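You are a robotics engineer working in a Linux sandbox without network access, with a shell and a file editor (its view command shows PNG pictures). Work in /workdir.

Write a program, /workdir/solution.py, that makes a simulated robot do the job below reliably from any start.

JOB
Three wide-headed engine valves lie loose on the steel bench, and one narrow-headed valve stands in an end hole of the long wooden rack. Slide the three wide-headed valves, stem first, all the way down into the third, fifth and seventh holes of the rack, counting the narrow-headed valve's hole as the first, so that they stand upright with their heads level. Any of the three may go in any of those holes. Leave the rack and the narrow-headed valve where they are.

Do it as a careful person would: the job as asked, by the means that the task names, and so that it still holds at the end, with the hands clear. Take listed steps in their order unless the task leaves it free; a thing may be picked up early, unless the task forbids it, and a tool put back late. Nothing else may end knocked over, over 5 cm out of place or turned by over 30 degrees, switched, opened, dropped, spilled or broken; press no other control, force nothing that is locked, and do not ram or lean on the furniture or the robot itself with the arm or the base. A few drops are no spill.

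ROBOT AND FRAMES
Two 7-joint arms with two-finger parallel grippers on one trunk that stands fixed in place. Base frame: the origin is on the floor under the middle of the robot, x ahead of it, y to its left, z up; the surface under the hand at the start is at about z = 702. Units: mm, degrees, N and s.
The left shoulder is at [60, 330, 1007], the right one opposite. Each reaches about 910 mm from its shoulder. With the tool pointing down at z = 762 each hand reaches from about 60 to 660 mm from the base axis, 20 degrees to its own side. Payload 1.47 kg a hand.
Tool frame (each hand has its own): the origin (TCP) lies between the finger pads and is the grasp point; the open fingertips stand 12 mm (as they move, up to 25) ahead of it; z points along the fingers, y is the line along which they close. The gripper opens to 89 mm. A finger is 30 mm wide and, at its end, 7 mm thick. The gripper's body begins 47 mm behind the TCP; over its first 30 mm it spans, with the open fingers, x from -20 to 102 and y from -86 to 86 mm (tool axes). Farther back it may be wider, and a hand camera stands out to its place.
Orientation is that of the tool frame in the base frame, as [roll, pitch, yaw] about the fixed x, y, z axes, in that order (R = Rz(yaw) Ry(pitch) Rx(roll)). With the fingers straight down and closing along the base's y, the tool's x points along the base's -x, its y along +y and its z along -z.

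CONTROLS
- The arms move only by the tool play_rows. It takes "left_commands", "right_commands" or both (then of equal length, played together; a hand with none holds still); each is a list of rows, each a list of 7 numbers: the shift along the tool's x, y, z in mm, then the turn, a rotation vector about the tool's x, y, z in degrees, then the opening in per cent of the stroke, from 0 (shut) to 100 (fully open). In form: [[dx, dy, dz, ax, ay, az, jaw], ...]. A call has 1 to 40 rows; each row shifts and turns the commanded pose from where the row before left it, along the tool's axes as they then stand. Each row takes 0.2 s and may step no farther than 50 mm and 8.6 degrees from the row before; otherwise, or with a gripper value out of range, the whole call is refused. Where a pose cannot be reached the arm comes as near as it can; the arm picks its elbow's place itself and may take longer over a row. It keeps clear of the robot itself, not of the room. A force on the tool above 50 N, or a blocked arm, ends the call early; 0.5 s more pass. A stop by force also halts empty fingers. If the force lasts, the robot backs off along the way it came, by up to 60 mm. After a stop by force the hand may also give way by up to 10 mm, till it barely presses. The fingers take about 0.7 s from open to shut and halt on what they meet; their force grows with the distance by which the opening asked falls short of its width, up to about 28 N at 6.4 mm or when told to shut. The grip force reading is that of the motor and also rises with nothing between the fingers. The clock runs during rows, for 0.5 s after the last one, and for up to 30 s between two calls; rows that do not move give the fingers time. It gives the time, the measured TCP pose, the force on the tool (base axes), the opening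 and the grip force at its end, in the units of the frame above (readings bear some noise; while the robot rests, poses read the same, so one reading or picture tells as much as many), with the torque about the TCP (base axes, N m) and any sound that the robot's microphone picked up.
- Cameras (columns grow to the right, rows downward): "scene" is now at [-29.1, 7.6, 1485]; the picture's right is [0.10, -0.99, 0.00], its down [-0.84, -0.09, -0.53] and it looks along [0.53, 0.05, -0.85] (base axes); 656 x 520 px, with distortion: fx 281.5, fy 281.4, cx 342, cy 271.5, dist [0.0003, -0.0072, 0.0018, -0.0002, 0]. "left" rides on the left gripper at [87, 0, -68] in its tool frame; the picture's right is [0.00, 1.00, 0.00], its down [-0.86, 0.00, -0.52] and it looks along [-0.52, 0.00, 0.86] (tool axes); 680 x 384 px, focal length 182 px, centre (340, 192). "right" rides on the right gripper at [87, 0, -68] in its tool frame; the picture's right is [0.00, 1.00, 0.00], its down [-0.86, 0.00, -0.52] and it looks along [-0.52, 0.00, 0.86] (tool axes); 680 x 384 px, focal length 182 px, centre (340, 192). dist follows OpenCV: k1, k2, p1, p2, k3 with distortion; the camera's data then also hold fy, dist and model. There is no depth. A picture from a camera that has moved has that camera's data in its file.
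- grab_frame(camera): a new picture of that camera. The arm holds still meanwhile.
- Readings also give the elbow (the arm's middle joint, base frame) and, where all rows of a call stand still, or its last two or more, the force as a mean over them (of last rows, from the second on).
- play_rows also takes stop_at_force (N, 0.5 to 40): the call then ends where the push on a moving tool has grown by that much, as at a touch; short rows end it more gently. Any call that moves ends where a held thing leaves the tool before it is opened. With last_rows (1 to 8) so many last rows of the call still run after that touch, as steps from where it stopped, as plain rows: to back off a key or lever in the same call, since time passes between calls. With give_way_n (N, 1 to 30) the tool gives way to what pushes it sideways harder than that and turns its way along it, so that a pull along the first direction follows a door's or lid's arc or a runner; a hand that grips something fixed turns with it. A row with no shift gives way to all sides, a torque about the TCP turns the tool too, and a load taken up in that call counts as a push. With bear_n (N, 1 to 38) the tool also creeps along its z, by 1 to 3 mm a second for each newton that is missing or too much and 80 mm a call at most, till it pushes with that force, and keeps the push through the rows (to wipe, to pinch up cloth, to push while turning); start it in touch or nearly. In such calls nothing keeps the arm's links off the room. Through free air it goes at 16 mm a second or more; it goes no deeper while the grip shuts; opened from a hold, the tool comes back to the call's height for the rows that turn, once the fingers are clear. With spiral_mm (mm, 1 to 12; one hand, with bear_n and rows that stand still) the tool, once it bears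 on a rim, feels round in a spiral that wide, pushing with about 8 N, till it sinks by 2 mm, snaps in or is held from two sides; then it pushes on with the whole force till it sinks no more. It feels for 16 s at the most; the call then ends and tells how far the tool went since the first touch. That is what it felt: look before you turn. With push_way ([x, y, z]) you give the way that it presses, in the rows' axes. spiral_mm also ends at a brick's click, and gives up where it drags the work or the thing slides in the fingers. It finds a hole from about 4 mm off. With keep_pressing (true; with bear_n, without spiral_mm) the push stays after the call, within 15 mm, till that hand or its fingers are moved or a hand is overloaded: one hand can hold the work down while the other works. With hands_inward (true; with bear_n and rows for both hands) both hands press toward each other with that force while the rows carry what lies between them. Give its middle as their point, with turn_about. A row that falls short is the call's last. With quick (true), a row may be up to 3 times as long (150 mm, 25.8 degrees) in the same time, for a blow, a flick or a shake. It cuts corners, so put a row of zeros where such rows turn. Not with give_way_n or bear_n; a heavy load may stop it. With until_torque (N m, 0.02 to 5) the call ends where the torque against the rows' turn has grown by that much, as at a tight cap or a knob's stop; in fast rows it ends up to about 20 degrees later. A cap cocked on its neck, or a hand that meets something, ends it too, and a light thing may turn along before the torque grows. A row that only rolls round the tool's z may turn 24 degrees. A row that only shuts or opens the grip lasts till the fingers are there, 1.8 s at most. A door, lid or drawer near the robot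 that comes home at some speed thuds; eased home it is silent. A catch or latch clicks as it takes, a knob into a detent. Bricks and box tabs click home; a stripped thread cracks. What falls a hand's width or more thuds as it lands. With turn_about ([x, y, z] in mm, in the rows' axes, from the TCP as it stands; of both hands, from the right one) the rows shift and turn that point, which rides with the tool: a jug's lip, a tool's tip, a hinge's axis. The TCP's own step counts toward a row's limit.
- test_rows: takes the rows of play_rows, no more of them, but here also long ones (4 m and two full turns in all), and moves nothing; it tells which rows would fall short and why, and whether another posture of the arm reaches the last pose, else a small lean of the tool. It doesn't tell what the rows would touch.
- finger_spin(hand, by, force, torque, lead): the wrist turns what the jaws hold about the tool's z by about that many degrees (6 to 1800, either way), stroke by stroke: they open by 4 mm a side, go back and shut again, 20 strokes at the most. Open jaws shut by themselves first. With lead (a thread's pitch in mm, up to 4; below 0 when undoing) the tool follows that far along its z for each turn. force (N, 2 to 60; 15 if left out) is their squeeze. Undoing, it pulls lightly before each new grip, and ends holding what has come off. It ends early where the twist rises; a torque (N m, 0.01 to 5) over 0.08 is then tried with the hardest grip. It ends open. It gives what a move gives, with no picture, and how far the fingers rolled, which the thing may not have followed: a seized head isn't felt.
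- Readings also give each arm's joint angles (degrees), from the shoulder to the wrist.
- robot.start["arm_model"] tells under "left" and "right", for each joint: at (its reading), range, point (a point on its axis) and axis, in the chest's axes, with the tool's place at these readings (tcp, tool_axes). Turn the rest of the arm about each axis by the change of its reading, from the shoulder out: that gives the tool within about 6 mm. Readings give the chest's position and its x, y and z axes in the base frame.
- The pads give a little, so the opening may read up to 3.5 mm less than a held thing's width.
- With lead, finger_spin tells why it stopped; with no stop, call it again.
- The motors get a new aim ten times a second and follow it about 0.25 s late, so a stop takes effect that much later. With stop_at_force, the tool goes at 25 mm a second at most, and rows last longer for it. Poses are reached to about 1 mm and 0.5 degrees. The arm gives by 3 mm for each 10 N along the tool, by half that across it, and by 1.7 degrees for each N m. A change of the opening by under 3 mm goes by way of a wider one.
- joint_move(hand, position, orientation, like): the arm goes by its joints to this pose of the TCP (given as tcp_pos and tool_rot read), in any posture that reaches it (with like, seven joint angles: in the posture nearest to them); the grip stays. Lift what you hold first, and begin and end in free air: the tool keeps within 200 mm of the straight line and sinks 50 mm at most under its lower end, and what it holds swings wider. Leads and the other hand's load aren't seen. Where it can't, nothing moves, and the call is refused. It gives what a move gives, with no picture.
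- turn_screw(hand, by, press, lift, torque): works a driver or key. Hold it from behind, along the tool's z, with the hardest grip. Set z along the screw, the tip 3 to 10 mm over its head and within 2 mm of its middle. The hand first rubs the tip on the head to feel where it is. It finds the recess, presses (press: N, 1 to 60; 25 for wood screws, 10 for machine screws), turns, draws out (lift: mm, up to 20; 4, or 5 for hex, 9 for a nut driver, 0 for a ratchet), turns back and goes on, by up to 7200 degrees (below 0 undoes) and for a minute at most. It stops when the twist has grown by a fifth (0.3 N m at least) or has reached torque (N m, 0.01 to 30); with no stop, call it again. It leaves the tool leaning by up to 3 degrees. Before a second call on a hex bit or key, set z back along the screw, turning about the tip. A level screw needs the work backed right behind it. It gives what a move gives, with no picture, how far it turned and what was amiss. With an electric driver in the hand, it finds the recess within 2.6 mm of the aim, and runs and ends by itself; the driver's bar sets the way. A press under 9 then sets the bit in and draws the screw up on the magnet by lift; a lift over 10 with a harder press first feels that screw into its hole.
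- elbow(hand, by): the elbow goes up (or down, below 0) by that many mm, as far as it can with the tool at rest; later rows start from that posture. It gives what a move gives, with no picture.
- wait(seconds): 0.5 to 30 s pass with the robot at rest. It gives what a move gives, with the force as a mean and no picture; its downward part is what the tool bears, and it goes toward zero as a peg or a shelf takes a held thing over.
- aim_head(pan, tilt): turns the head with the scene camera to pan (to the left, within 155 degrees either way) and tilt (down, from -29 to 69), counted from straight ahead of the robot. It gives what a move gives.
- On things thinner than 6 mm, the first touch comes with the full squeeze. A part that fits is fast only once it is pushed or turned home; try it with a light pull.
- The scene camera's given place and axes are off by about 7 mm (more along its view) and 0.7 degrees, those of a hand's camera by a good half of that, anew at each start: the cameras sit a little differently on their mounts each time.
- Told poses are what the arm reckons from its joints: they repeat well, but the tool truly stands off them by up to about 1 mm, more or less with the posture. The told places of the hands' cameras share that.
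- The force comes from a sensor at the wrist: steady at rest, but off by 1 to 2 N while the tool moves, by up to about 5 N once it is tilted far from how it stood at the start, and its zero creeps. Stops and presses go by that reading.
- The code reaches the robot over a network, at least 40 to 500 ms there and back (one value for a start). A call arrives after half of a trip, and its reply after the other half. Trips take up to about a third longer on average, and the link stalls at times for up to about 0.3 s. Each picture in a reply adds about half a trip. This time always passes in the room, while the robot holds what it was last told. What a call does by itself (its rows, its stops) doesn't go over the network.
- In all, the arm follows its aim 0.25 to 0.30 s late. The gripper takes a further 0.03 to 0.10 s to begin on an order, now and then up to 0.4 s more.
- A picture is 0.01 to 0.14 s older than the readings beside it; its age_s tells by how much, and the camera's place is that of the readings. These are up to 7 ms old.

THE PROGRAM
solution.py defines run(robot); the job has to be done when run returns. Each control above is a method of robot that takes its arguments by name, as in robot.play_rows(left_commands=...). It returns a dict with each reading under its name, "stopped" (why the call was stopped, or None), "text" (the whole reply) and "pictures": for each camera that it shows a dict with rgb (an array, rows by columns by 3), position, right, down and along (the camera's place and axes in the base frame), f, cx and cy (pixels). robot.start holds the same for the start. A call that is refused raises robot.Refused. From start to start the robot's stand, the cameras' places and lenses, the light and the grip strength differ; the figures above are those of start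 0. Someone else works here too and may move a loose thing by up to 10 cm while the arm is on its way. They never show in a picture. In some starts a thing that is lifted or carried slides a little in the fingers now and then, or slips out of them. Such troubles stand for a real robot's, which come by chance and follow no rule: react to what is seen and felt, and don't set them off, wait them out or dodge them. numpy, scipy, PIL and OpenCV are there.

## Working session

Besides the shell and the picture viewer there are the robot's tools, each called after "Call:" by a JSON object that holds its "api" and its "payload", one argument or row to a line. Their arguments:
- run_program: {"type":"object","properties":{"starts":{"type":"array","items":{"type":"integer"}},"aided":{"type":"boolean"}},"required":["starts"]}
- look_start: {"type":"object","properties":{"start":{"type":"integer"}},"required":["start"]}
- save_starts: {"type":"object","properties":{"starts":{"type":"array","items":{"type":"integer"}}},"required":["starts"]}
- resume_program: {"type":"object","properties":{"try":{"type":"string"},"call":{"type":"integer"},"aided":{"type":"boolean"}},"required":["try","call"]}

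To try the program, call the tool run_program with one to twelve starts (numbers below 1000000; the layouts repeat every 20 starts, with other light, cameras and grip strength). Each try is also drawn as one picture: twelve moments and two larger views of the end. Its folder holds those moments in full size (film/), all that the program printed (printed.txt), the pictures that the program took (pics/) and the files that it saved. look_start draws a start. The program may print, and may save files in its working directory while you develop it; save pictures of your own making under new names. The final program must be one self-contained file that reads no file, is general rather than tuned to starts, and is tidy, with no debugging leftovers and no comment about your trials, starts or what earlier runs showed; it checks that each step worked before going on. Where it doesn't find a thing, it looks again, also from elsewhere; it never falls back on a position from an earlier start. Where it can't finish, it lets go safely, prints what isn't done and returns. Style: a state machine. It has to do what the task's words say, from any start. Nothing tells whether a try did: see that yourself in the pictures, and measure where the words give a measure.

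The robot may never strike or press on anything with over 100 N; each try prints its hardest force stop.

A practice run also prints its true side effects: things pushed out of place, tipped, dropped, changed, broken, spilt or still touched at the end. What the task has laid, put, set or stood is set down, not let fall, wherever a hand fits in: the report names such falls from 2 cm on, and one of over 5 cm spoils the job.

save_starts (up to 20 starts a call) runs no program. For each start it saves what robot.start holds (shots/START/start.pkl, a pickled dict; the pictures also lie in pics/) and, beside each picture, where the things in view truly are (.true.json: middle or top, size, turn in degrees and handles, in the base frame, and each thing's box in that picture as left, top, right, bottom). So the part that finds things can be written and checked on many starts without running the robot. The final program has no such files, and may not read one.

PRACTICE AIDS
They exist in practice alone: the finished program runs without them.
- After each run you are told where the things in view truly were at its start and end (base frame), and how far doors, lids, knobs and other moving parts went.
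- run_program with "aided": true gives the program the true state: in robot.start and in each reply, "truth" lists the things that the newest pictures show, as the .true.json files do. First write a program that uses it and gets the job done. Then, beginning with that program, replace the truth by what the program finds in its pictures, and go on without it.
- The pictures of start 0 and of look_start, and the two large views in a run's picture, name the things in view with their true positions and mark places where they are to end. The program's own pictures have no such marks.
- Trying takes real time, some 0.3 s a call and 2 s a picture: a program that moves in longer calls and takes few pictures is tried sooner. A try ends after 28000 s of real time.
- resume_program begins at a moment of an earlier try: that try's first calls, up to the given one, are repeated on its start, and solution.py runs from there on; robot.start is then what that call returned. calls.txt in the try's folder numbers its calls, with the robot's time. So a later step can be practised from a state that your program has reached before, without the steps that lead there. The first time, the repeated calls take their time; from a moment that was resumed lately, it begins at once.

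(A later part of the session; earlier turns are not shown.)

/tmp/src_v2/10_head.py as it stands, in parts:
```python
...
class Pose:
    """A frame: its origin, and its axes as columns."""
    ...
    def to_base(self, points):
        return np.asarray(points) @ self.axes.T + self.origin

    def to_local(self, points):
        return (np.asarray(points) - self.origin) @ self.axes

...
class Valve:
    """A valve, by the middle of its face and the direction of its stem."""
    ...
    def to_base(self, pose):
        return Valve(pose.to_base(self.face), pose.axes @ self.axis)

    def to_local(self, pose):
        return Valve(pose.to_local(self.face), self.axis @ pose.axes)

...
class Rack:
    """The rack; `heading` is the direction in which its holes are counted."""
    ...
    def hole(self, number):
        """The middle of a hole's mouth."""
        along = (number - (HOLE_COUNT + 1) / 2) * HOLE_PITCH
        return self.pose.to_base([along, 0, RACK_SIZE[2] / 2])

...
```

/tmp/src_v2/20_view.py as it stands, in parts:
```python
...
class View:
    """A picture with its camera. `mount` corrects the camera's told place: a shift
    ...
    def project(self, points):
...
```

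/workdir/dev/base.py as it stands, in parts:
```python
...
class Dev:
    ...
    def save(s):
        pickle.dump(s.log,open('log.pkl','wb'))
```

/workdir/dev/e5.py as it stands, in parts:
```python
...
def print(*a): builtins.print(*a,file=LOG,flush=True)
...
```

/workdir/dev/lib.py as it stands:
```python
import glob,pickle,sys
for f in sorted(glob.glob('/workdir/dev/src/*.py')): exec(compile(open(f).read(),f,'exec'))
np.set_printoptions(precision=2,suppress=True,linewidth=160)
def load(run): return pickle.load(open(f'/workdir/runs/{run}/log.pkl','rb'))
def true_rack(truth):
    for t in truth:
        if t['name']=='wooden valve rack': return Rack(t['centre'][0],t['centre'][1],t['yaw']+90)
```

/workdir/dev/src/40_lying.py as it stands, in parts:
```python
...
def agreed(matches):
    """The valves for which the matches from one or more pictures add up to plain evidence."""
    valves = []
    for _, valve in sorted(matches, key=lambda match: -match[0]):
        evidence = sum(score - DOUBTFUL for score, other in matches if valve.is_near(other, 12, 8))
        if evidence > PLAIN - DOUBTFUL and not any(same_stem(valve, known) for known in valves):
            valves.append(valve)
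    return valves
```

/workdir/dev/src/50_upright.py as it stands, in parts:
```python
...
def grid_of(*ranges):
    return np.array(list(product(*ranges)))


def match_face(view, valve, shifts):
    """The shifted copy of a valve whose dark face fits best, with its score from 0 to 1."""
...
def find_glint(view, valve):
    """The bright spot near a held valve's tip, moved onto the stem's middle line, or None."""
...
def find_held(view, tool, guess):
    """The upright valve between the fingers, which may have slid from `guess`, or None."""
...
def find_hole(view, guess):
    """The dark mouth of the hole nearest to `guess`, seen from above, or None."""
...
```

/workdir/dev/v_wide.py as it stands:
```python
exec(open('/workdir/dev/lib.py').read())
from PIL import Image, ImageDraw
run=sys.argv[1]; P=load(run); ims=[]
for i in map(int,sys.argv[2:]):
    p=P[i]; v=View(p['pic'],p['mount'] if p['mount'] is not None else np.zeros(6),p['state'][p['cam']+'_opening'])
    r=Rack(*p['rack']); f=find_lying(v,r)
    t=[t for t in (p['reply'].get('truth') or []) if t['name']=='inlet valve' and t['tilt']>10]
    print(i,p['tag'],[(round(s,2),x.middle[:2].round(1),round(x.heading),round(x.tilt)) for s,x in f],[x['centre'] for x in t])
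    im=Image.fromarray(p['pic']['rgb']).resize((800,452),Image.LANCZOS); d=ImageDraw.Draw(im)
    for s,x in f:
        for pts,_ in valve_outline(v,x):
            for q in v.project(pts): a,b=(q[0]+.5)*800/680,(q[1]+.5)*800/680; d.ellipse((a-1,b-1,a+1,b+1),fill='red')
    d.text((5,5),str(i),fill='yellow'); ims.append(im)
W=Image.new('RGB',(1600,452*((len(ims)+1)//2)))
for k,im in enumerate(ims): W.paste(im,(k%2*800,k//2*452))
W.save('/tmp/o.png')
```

```bash
cd /workdir; python3 dev/brief.py 020 | cut -c1-175 | head -70; echo; grep -v "REFUSED\|   test:" runs/020_start105/log.txt | cut -c1-170 | tail -24
```

```text
== 020_start100
24 calibrate>SURVEY p1-3 cpu1 left rack 480.3 -51.9 270.0 702.3 mount [ 0.9 -1.5  2.5 -0.  -0.   0.2]
37 inspect>PLAN p5-5 cpu1 [ 353.4 -173.9] h2 t83 direct roll 0 jaw 36.0 hole 7
   stop: stopped in row 7 (left hand): the held thing left the tool; the commanded pose is now the  [335.9, -174.0, 745.7] [0.1, 0.0, 0.3]
46 turn_upright TROUBLE the valve slipped out of the fingers pics 7-6
53 survey>CHOOSE p7-7 cpu3 filled [] lying [355.7 -52.7]h2 [ 361.1 -184.7]h15 [356.3  68. ]h3
64 inspect>PLAN p8-8 cpu2 [ 359.2 -185.8] h15 t83 direct roll 0 jaw 36.0 hole 7
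94 release>RESEAT p14-14 cpu0
   slid 101 align>INSERT p15-16 cpu0 face [35.5 -1.1  8.9] tip [-94.9  -1.4  21.4] mid [ 477.7 -17
116 release>SURVEY p18-18 cpu0
131 inspect>PLAN p20-20 cpu2 [353.5 -54.1] h2 t83 direct roll 0 jaw 36.0 hole 5
   stop: stopped in row 7 (left hand): the held thing left the tool; the commanded pose is now the  [335.0, -53.7, 745.9] [-0.7, -0.5, 0.1]
141 turn_upright TROUBLE the valve slipped out of the fingers pics 22-21
147 survey>CHOOSE p22-22 cpu3 filled [7] lying [361.7 -57.9]h11 [357.   68.2]h3
159 inspect>PLAN p23-23 cpu2 [361. -60.] h11 t83 direct roll 0 jaw 36.0 hole 5
193 release>SURVEY p29-29 cpu0
205 choose>CALIBRATE p31-30 cpu0
219 calibrate>SURVEY p31-33 cpu1 right rack 479.1 -52.4 270.1 703.3 mount [ 4.2 -0.6  1.2  0.1  0.1 -0.1]
232 inspect>PLAN p35-35 cpu2 [352.4  66.8] h2 t83 direct roll 0 jaw 36.0 hole 3
   stop: stopped in row 12 (right hand): the held thing left the tool; the commanded pose is now th [344.5, 65.4, 747.6] [-0.7, 0.4, 0.1]
243 turn_upright TROUBLE the valve slipped out of the fingers pics 37-36
249 survey>CHOOSE p37-37 cpu3 filled [5, 7] lying [368.2  59.9]h-34
259 inspect>PLAN p38-38 cpu2 [366.3  59.7] h-35 t83 direct roll 0 jaw 36.0 hole 3
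288 align TROUBLE the tip could not be brought over the hole pics 41-47
   stop: stopped in row 10 (right hand): the force on the tool changed by as much as was asked; the [342.2, 76.1, 731.0] [-0.1, -0.1, 0.1]
310 survey>CHOOSE p48-48 cpu2 filled [5, 7] lying [367.8  57.8]h-34
319 inspect>PLAN p49-49 cpu2 [366.4  57.2] h-35 t83 direct roll 0 jaw 36.0 hole 3
340 align>INSERT p52-54 cpu1 face [39.2 -0.6  0.5] tip [-90.6  -0.2  17.5] mid [473.6  18.5 846. ] tilt 0.4  mouth [474.2  18.9] off [-4.8 -0.7]
355 release>SURVEY p56-56 cpu0
359 survey>FINISH p57-57 cpu0 filled [3, 5, 7] lying
== 020_start101
22 calibrate>SURVEY p1-3 cpu1 right rack 530.0 47.2 270.3 701.4 mount [ 3.2  0.9  1.2 -0.  -0.1 -0.3]
36 inspect>PLAN p5-5 cpu2 [403.6 166.5] h2 t83 direct roll 0 jaw 36.0 hole 3
67 align TROUBLE the tip could not be brought over the hole pics 8-14
102 inspect>PLAN p16-16 cpu1 [403.8 167.3] h1 t83 direct roll 0 jaw 36.0 hole 3
   stop: stopped in row 8 (right hand): the held thing left the tool; the commanded pose is now the [386.3, 165.1, 744.3] [-0.7, 0.4, 1.0]
112 turn_upright TROUBLE the valve slipped out of the fingers pics 18-17
119 survey>CHOOSE p18-18 cpu3 filled [] lying [404.3  45.6]h3 [412.2 170.7]h-18 [405.8 -74.2]h2
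131 inspect>PLAN p19-19 cpu2 [414.1 172.9] h-17 t83 direct roll 0 jaw 36.0 hole 3
162 align TROUBLE the tip could not be brought over the hole pics 22-28
184 survey>CHOOSE p29-29 cpu2 filled [] lying [405.1  45.8]h2 [405.7 -74.8]h3 [413. 173.]h-15
195 inspect>PLAN p30-30 cpu2 [414.7 173.5] h-15 t83 direct roll 0 jaw 36.0 hole 3
226 align TROUBLE the tip could not be brought over the hole pics 33-39
249 survey>CHOOSE p40-40 cpu3 filled [] lying [404.8  45.6]h2 [405.8 -74.7]h3 [417. 171.]h-14
260 inspect>PLAN p41-41 cpu2 [417.1 171.3] h-14 t83 direct roll 0 jaw 36.0 hole 3
   slid 281 align>INSERT p44-45 cpu0 face [30.7  1.4  8.1] tip [-99.6   1.8  21.6] mid [528.6 117.
   stop: stopped in row 11 (right hand): the force on the tool changed by as much as was asked; the [518.2, 114.9, 853.3] [-0.2, -0.4, -0.9]
288 insert>ALIGN p46-46 cpu0 face [30.7  1.4  8.1] tip [-99.6   1.8  21.6] mid [529.2 116.6 842. ] tilt 0.3  J [  93   38  -40  118 -125   47  171]
   slid 288 align>INSERT p47-47 cpu0 face [30.7  1.2  8.1] tip [-99.6   1.6  21.6] mid [529.2 116.
   stop: stopped in row 27 (right hand): the force on the tool changed by as much as was asked; the [518.9, 115.4, 811.7] [-0.2, -0.3, 0.1]
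304 release>SURVEY p49-49 cpu0
319 inspect>PLAN p51-51 cpu2 [403.6  46.1] h2 t83 direct roll 0 jaw 36.0 hole 5
   stop: stopped in row 14 (right hand): the held thing left the tool; the commanded pose is now th [402.6, 42.9, 746.0] [-0.4, -0.3, -0.4]
332 turn_upright TROUBLE the valve slipped out of the fingers pics 53-52
338 survey>CHOOSE p53-53 cpu3 filled [3] lying [405.5 -74.5]h3 [433.7  29.7]h-50
349 inspect>PLAN p54-54 cpu1 [430.9  31.5] h-50 t83 direct roll 0 jaw 36.0 hole 5
384 release>SURVEY p60-60 cpu0
396 choose>CALIBRATE p62-61 cpu0
409 calibrate>SURVEY p62-64 cpu1 left rack 529.4 47.2 269.9 701.8 mount [-0.2  6.3  2.7 -0.2 -0.1  0.2]
423 inspect>PLAN p66-66 cpu2 [403.  -74.4] h2 t83 direct roll 0 jaw 36.0 hole 7
   stop: stopped in row 7 (left hand): the held thing left the tool; the commanded pose is now the  [413.6, -63.2, 875.8] [0.1, 0.3, -0.1]
442 carry TROUBLE the valve slipped out of the fingers pics 68-68
447 survey>CHOOSE p69-69 cpu3 filled [3, 5] lying [459.9 -88.9]h-163t60
456 inspect>PLAN p70-70 cpu2 [460.2 -89. ] h-161 t60 INDIRECT roll 0 jaw 36.0 hole 7
473 take>MOVE p71-70 cpu0
485 move_into_open>SURVEY p71-70 cpu0
488 survey>CHOOSE p71-71 cpu2 filled [3, 5] lying [404.4 -90.5]h-126
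498 inspect>PLAN p72-72 cpu2 [404.8 -92.3] h-127 t83 direct roll 0 jaw 36.0 hole 7
   stop: stopped in row 24 (left hand): the held thing left the tool; the commanded pose is now the [397.7, -67.6, 745.5] [-2.0, -0.5, 1.6]
512 turn_upright TROUBLE the valve slipped out of the fingers pics 74-73

208 insert>RELEASE p28-28 cpu0 face [34.5  0.2  4.9] tip [-95.5  -1.9  20.9] mid [479.2 -23.7 774.4] tilt 0.6  J [  -8   56   56  142 -163   99  140]
216 release>SURVEY p29-29 cpu0 
221 survey>CHOOSE p30-30 cpu2 filled [5, 7] lying [354.6 117.1]h3
228 choose>CALIBRATE p31-30 cpu0 
242 calibrate>SURVEY p31-33 cpu1 right rack 481.2 -3.3 270.1 701.2 mount [ 0.8  4.6 -4.7 -0.1  0.  -0.2]
244 survey>CHOOSE p34-34 cpu3 filled [5, 7] lying [356.1 116.1]h3
256 inspect>PLAN p35-35 cpu2 [353.8 117.1] h3 t83 direct roll 0 jaw 36.0 hole 3 
265 take>RAISE p36-36 cpu0 face [36.8 -0.   3. ] tip [-93.2  -0.   19.6] mid [352.6 117.6 716.1] tilt 82.7 
273 turn_upright>CARRY p37-36 cpu0  J [  50   36   30  134 -121   91  159]
276 carry>ALIGN p37-37 cpu0 face [35.   1.1  4.6] tip [-95.    1.8  20.4] mid [480.9  68.8 841.5] tilt 0.3 
289 align TROUBLE the tip could not be brought over the hole pics 38-44
291 recover TROUBLE the valve slipped out of the fingers pics 45-44
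   stop: stopped in row 1 (right hand): the held thing left the tool; the commanded pose is now the [354.0, 68.2, 882.6] [-0.5, -0.5, 0.7]
292 recover TROUBLE the arm was stopped on its way pics 45-44
293 recover>SURVEY p45-44 cpu0 
336 survey>CHOOSE p45-50 cpu19 filled [5, 7] lying 
336 choose TROUBLE no loose valve was found that a hand can take pics 51-50
336 recover>SURVEY p51-50 cpu0 
385 survey>CHOOSE p51-56 cpu20 filled [5, 7] lying 
385 choose TROUBLE no loose valve was found that a hand can take pics 57-56
385 recover>SURVEY p57-56 cpu0 
433 survey>CHOOSE p57-62 cpu20 filled [5, 7] lying 
433 choose TROUBLE no loose valve was found that a hand can take pics 63-62
433 recover>FINISH p63-62 cpu0 
```

```bash
cd /workdir && python3 dev/brief.py 020 | sed -n '71,200p' | grep -v "calibrate\|inspect>PLAN\|release>SURVEY\|survey>" | cut -c1-175 | head -50; cd dev; python3 v_held.py 020_start105 38 39 42 44 | cut -c1-200;  python3 v_held.py 020_start101 8 9 12 22 23 33 | cut -c1-200; python3 v_held.py 020_start100 41 42 45 47| cut -c1-200
```

```text
559 release>RESEAT p81-81 cpu0
== 020_start102
   stop: stopped in row 11 (right hand): the held thing left the tool; the commanded pose is now th [344.6, 117.5, 746.1] [-0.2, 1.1, 0.4]
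65 turn_upright TROUBLE the valve slipped out of the fingers pics 7-6
   slid 109 align>INSERT p11-12 cpu0 face [30.3  1.5  7.6] tip [-100.1    1.1   19.7] mid [479.7  
   stop: stopped in row 28 (right hand): the force on the tool changed by as much as was asked; the [469.3, 67.5, 811.7] [3.5, 0.0, -1.8]
143 choose>CALIBRATE p16-15 cpu0
218 release>RESEAT p26-26 cpu0
   slid 228 align>INSERT p27-28 cpu0 face [35.   1.6 10.4] tip [-95.8   0.4  17.6] mid [ 479.1 -12
== 020_start103
119 release>RESEAT p19-19 cpu0
154 choose>CALIBRATE p25-24 cpu0
== 020_start104
   stop: stopped in row 11 (right hand): the force on the tool changed by as much as was asked; the [522.6, 20.1, 849.1] [0.0, -0.4, 0.1]
112 insert>ALIGN p18-18 cpu0 face [35.1 -0.1  5.7] tip [-95.1   0.2  20. ] mid [531.4  21.7 841.2] tilt 0.5  J [  18   25   30  137 -147   72  158]
122 align TROUBLE the tip could not be brought over the hole pics 19-25
204 choose>CALIBRATE p35-34 cpu0
== 020_start105
68 align>INSERT p8-13 cpu1 face [35.1  0.2 11.7] tip [-95.5  -0.8  21.5] mid [ 480.8 -119.9  842. ] tilt 0.2  mouth [ 480.5 -119.3] off [0.5 4.1]
   stop: stopped in row 15 (left hand): the held thing left the tool; the commanded pose is now the [345.7, -52.4, 744.0] [-0.8, -0.7, 0.1]
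112 turn_upright TROUBLE the valve slipped out of the fingers pics 19-18
154 take>MOVE p22-21 cpu0
   stop: stopped in row 2 (left hand): the force on the tool changed by as much as was asked; the c [341.2, 9.0, 738.5] [-0.1, -0.3, 0.0]
166 move_into_open>SURVEY p22-21 cpu0
228 choose>CALIBRATE p31-30 cpu0
289 align TROUBLE the tip could not be brought over the hole pics 38-44
291 recover TROUBLE the valve slipped out of the fingers pics 45-44
   stop: stopped in row 1 (right hand): the held thing left the tool; the commanded pose is now the [354.0, 68.2, 882.6] [-0.5, -0.5, 0.7]
292 recover TROUBLE the arm was stopped on its way pics 45-44
336 choose TROUBLE no loose valve was found that a hand can take pics 51-50
385 choose TROUBLE no loose valve was found that a hand can take pics 57-56
433 choose TROUBLE no loose valve was found that a hand can take pics 63-62
433 recover>FINISH p63-62 cpu0
38 align guess [480.89  68.79 841.49] 0.3 found None hole [480.05  67.19 751.21] true []
39 align guess [480.9   68.4  849.38] 0.2 found None hole [480.09  67.16 751.21] true []
42 align guess [483.43  68.69 849.45] 0.5 found None hole [482.1   67.73 751.21] true []
44 align guess [486.39  68.73 849.36] 0.3 found (array([485.4 ,  68.52, 850.36]), np.float64(0.2)) hole None true []
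8 align guess [529.44 119.37 841.79] 0.2 found None hole [528.74 117.15 751.42] true []
9 align guess [530.23 118.88 850.49] 0.3 found None hole [528.69 116.89 751.42] true []
12 align guess [533.03 118.88 850.39] 0.3 found None hole [528.86 117.43 751.42] true []
22 align guess [529.47 118.93 842.04] 0.2 found None hole [528.85 117.16 751.42] true []
23 align guess [529.58 119.31 849.29] 0.2 found None hole [528.61 116.96 751.42] true []
33 align guess [529.59 118.82 841.86] 0.0 found (array([530.01, 118.72, 840.1 ]), np.float64(0.3)) hole [528.63 116.96 751.42] true []
41 align guess [479.83  19.35 842.53] 0.4 found None hole [474.16  19.   753.26] true []
42 align guess [479.05  20.54 851.88] 0.0 found (array([477.96,  20.57, 853.64]), np.float64(0.4)) hole [474.06  19.07 753.26] true []
45 align guess [473.58  19.24 843.61] 0.0 found (array([485.37,  20.68, 852.41]), np.float64(12.9)) hole [474.05  19.06 753.26] true []
47 align guess [484.03  19.56 851.57] 0.1 found None hole [474.48  18.85 753.26] true []
```

```bash
cd /workdir/dev && cat > v_tip.py <<'E'
exec(open('/workdir/dev/lib.py').read())
from PIL import Image, ImageDraw
ims=[]; C={}
for a in sys.argv[1:]:
    run,i=a.split(':'); p=C.setdefault(run,None) or load(run); C[run]=p; p=p[int(i)]
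    c=p['cam']; v=View(p['pic'],p['mount'],p['state'][c+'_opening']); r=Rack(*p['rack'])
    tool=Pose(np.array(p['state'][c+'_tcp_pos']),Rotation.from_euler('xyz',p['state'][c+'_tool_rot'],degrees=True).as_matrix())
    g=Valve(*p['held']).to_base(tool); f=find_held(v,tool,g); h=find_hole(v,r.hole(p['number']))
    shifts = grid_of(np.arange(-22, 13, 1.5), np.arange(-3, 3.1, 1.0), np.arange(-12, 19, 1.5))
    sc,m=match_face(v,g,shifts@tool.axes.T)
    gl=find_glint(v,m); print(a,'face score %.2f'%sc,'glint',gl,f and f.to_local(tool).tip,'median',np.median(v.grey))
    x0,y0=315,160; S=4
    im=Image.fromarray(p['pic']['rgb']).crop((x0-25,y0,x0+75,y0+190)).resize((400,760),Image.BICUBIC); d=ImageDraw.Draw(im)
    for q,col in ((gl,'red'),(None if h is None else v.project(h),'cyan')):
        if q is not None: u,w=(q[0]-x0+25+.5)*S,(q[1]-y0+.5)*S; d.ellipse((u-1.5,w-1.5,u+1.5,w+1.5),fill=col)
    d.text((5,5),a,fill='yellow'); ims.append(im)
W=Image.new('RGB',(1600,760*((len(ims)+3)//4)))
for k,im in enumerate(ims): W.paste(im,(k%4*400,k//4*760))
W.save('/tmp/o.png')
E
python3 v_tip.py 020_start105:38 020_start101:8 020_start100:41 020_start100:45 020_start101:34 020_start104:19 020_start104:22 020_start105:9
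```

```text
020_start105:38 face score 0.55 glint [339.44 303.51] None median 95.666664
020_start101:8 face score 0.52 glint [337.46 310.5 ] None median 78.666664
020_start100:41 face score 0.52 glint [334.75 314.48] None median 87.0
020_start100:45 face score 0.45 glint [334.95 314.48] [-78.99   1.46  43.23] median 88.666664
020_start101:34 face score 0.52 glint [337.36 310.55] None median 81.333336
020_start104:19 face score 1.00 glint [338.27 303.89] [-94.85  -0.09  19.48] median 148.66667
020_start104:22 face score 0.96 glint [338.49 303.91] [-94.85   0.27  19.87] median 138.33333
020_start105:9 face score 0.63 glint [338.99 311.46] None median 103.333336
```

View /tmp/o.png

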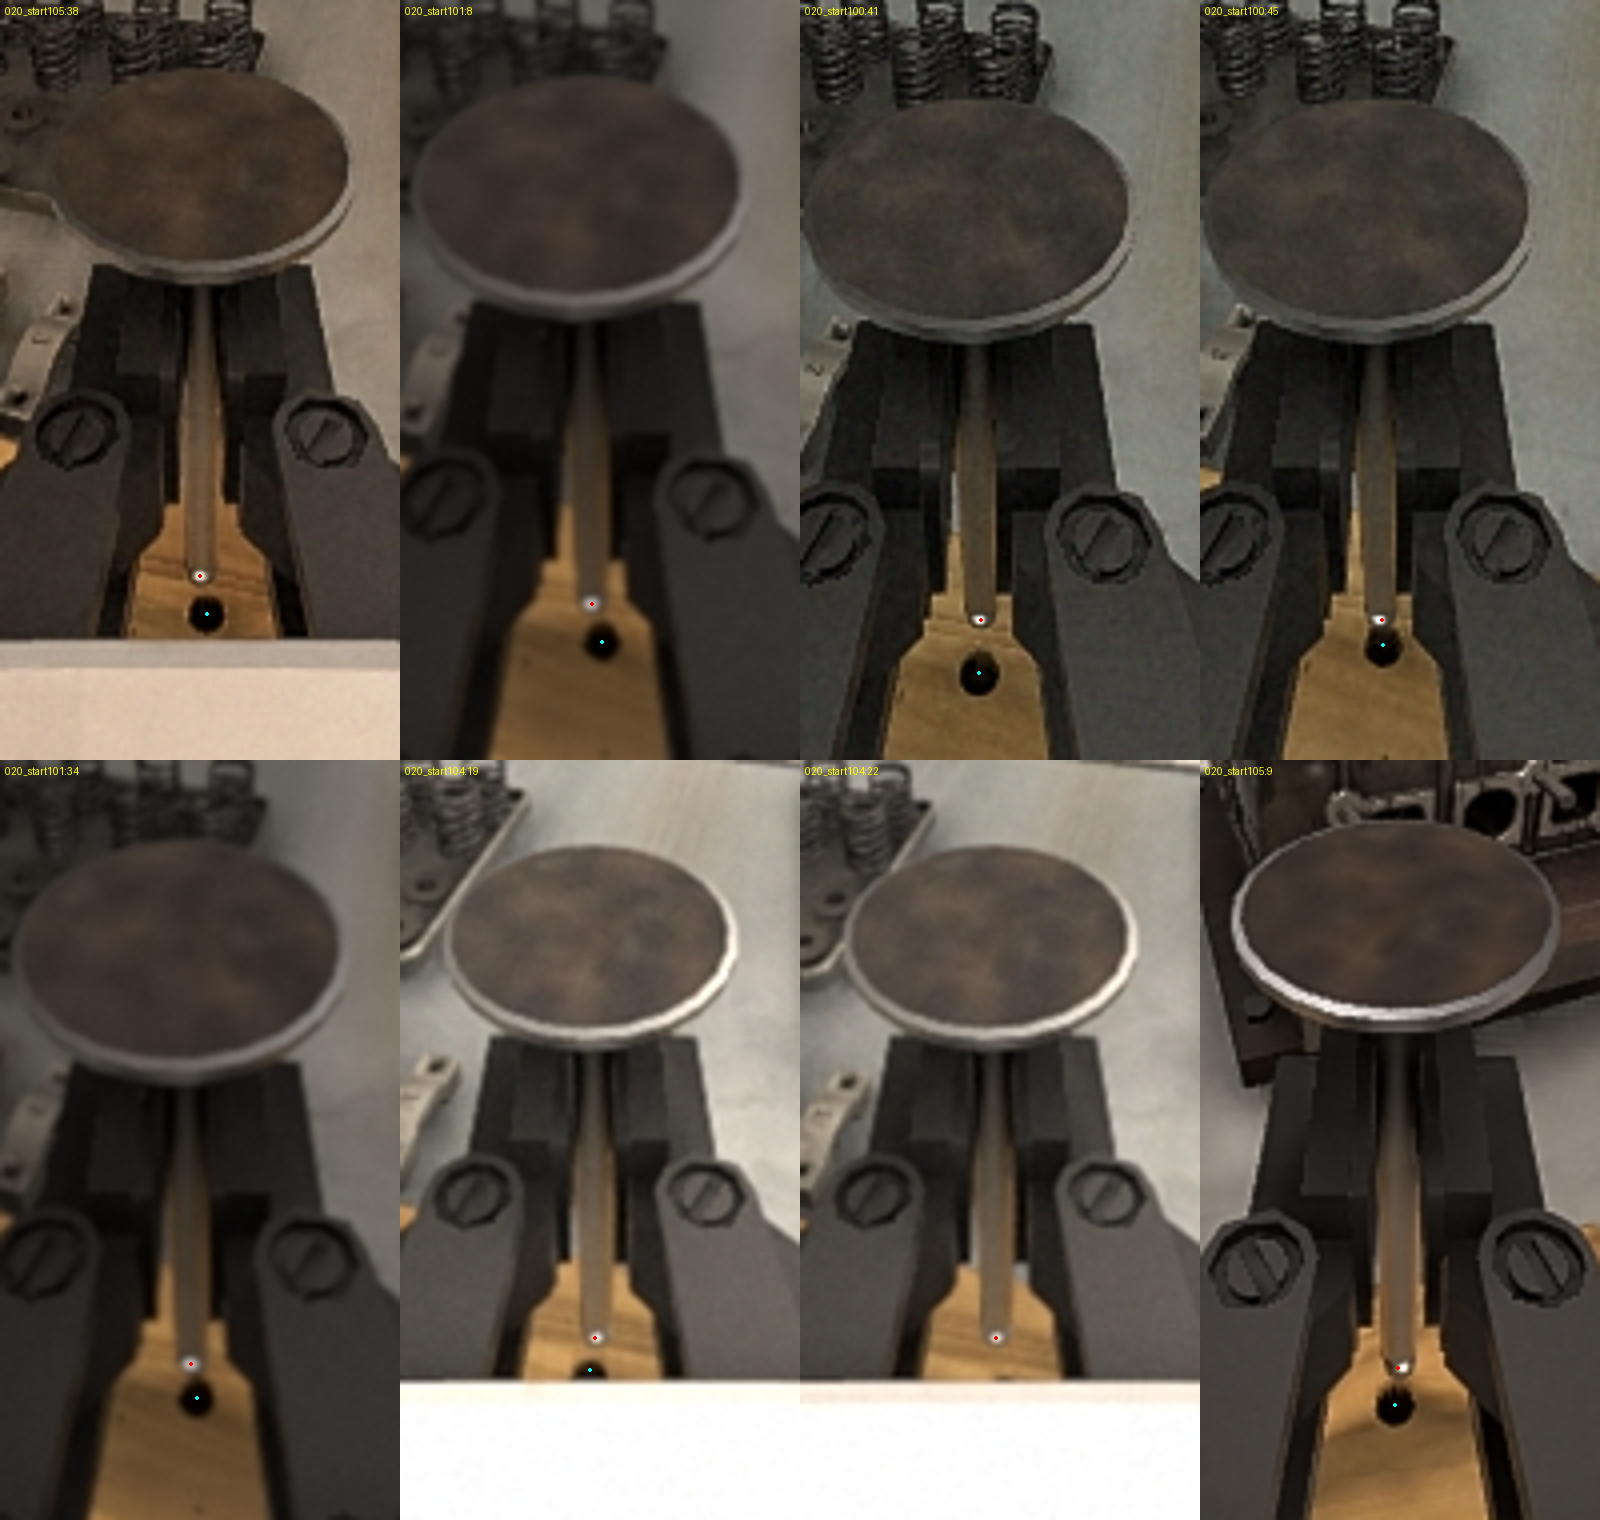

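```bash
cd /workdir/dev; python3 v_wide.py 020_start105 45 46 47 49 | cut -c1-200; cat > /tmp/body.py <<'E'
exec(open('/workdir/dev/lib.py').read())
import os
R=[]
def edge(p):
    g=p['rgb'].astype(float).mean(2); prof=np.log(g[:,300:380]+20)
    d=np.median(np.abs(prof[2:]-prof[:-2]),axis=1); d[:270]=0
    return int(np.argmax(d>0.5*d.max()))+1
for f in sorted(glob.glob('/workdir/shots/*/start.pkl')):
    s=pickle.load(open(f,'rb')); R+=[edge(s['pictures'][c]) for c in ('left','right')]
print(sorted(R),np.mean(R),np.std(R))
for d in sorted(glob.glob('/workdir/runs/020*')):
    L=load(os.path.basename(d)); print(d[-3:],[(c,[edge(p['pic']) for p in L if p['cam']==c and p['tag']=='align'][:1],[p['mount'] for p in L if p['cam']==c and p['tag']=='align'][:1]) for c in('left','right')])
E
python3 /tmp/body.py
```

```text
45 survey [(np.float32(0.68), array([477.2, 212.4]), -95, 83)] []
46 survey [(np.float32(0.75), array([450.1, 105.4]), 171, 42)] []
47 survey [(np.float32(0.57), array([451.4, -26.2]), -93, 48)] []
49 survey [(np.float32(0.83), array([480.6, 263.6]), -95, 83), (np.float32(0.65), array([741.4, 119.2]), -178, 83)] []
[271, 271, 271, 271, 271, 271, 271, 271, 272, 272, 273, 273, 275, 275, 275, 275, 276, 276, 276, 276, 278, 278, 278, 279, 280, 280, 283, 283, 283, 284, 284, 285, 285, 285, 287, 288, 288, 288, 290, 303] 278.775 7.062179196253802
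100 [('left', [286], [array([ 0.86, -1.46,  2.5 , -0.03, -0.  ,  0.19])]), ('right', [287], [array([ 4.16, -0.58,  1.22,  0.06,  0.05, -0.15])])]
101 [('left', [336], [array([-0.24,  6.3 ,  2.7 , -0.22, -0.08,  0.18])]), ('right', [278], [array([ 3.22,  0.89,  1.18, -0.01, -0.15, -0.26])])]
102 [('left', [342], [array([ 1.  , -0.94, -3.39, -0.13, -0.  , -0.1 ])]), ('right', [357], [array([ 2.31,  1.35,  3.3 , -0.26,  0.03, -0.24])])]
103 [('left', [282], [array([ 0.11, -0.64,  6.96,  0.27,  0.09, -0.02])]), ('right', [328], [array([ 1.72,  4.93, -1.4 ,  0.01,  0.21, -0.06])])]
104 [('left', [335], [array([-0.92,  2.1 , -1.29,  0.24, -0.14,  0.19])]), ('right', [314], [array([  2.33,   1.73, -12.21,   0.17,  -0.01,  -0.18])])]
105 [('left', [358], [array([ 0.42,  2.09,  4.22, -0.02,  0.1 ,  0.52])]), ('right', [319], [array([ 0.85,  4.62, -4.67, -0.13,  0.01, -0.16])])]
```

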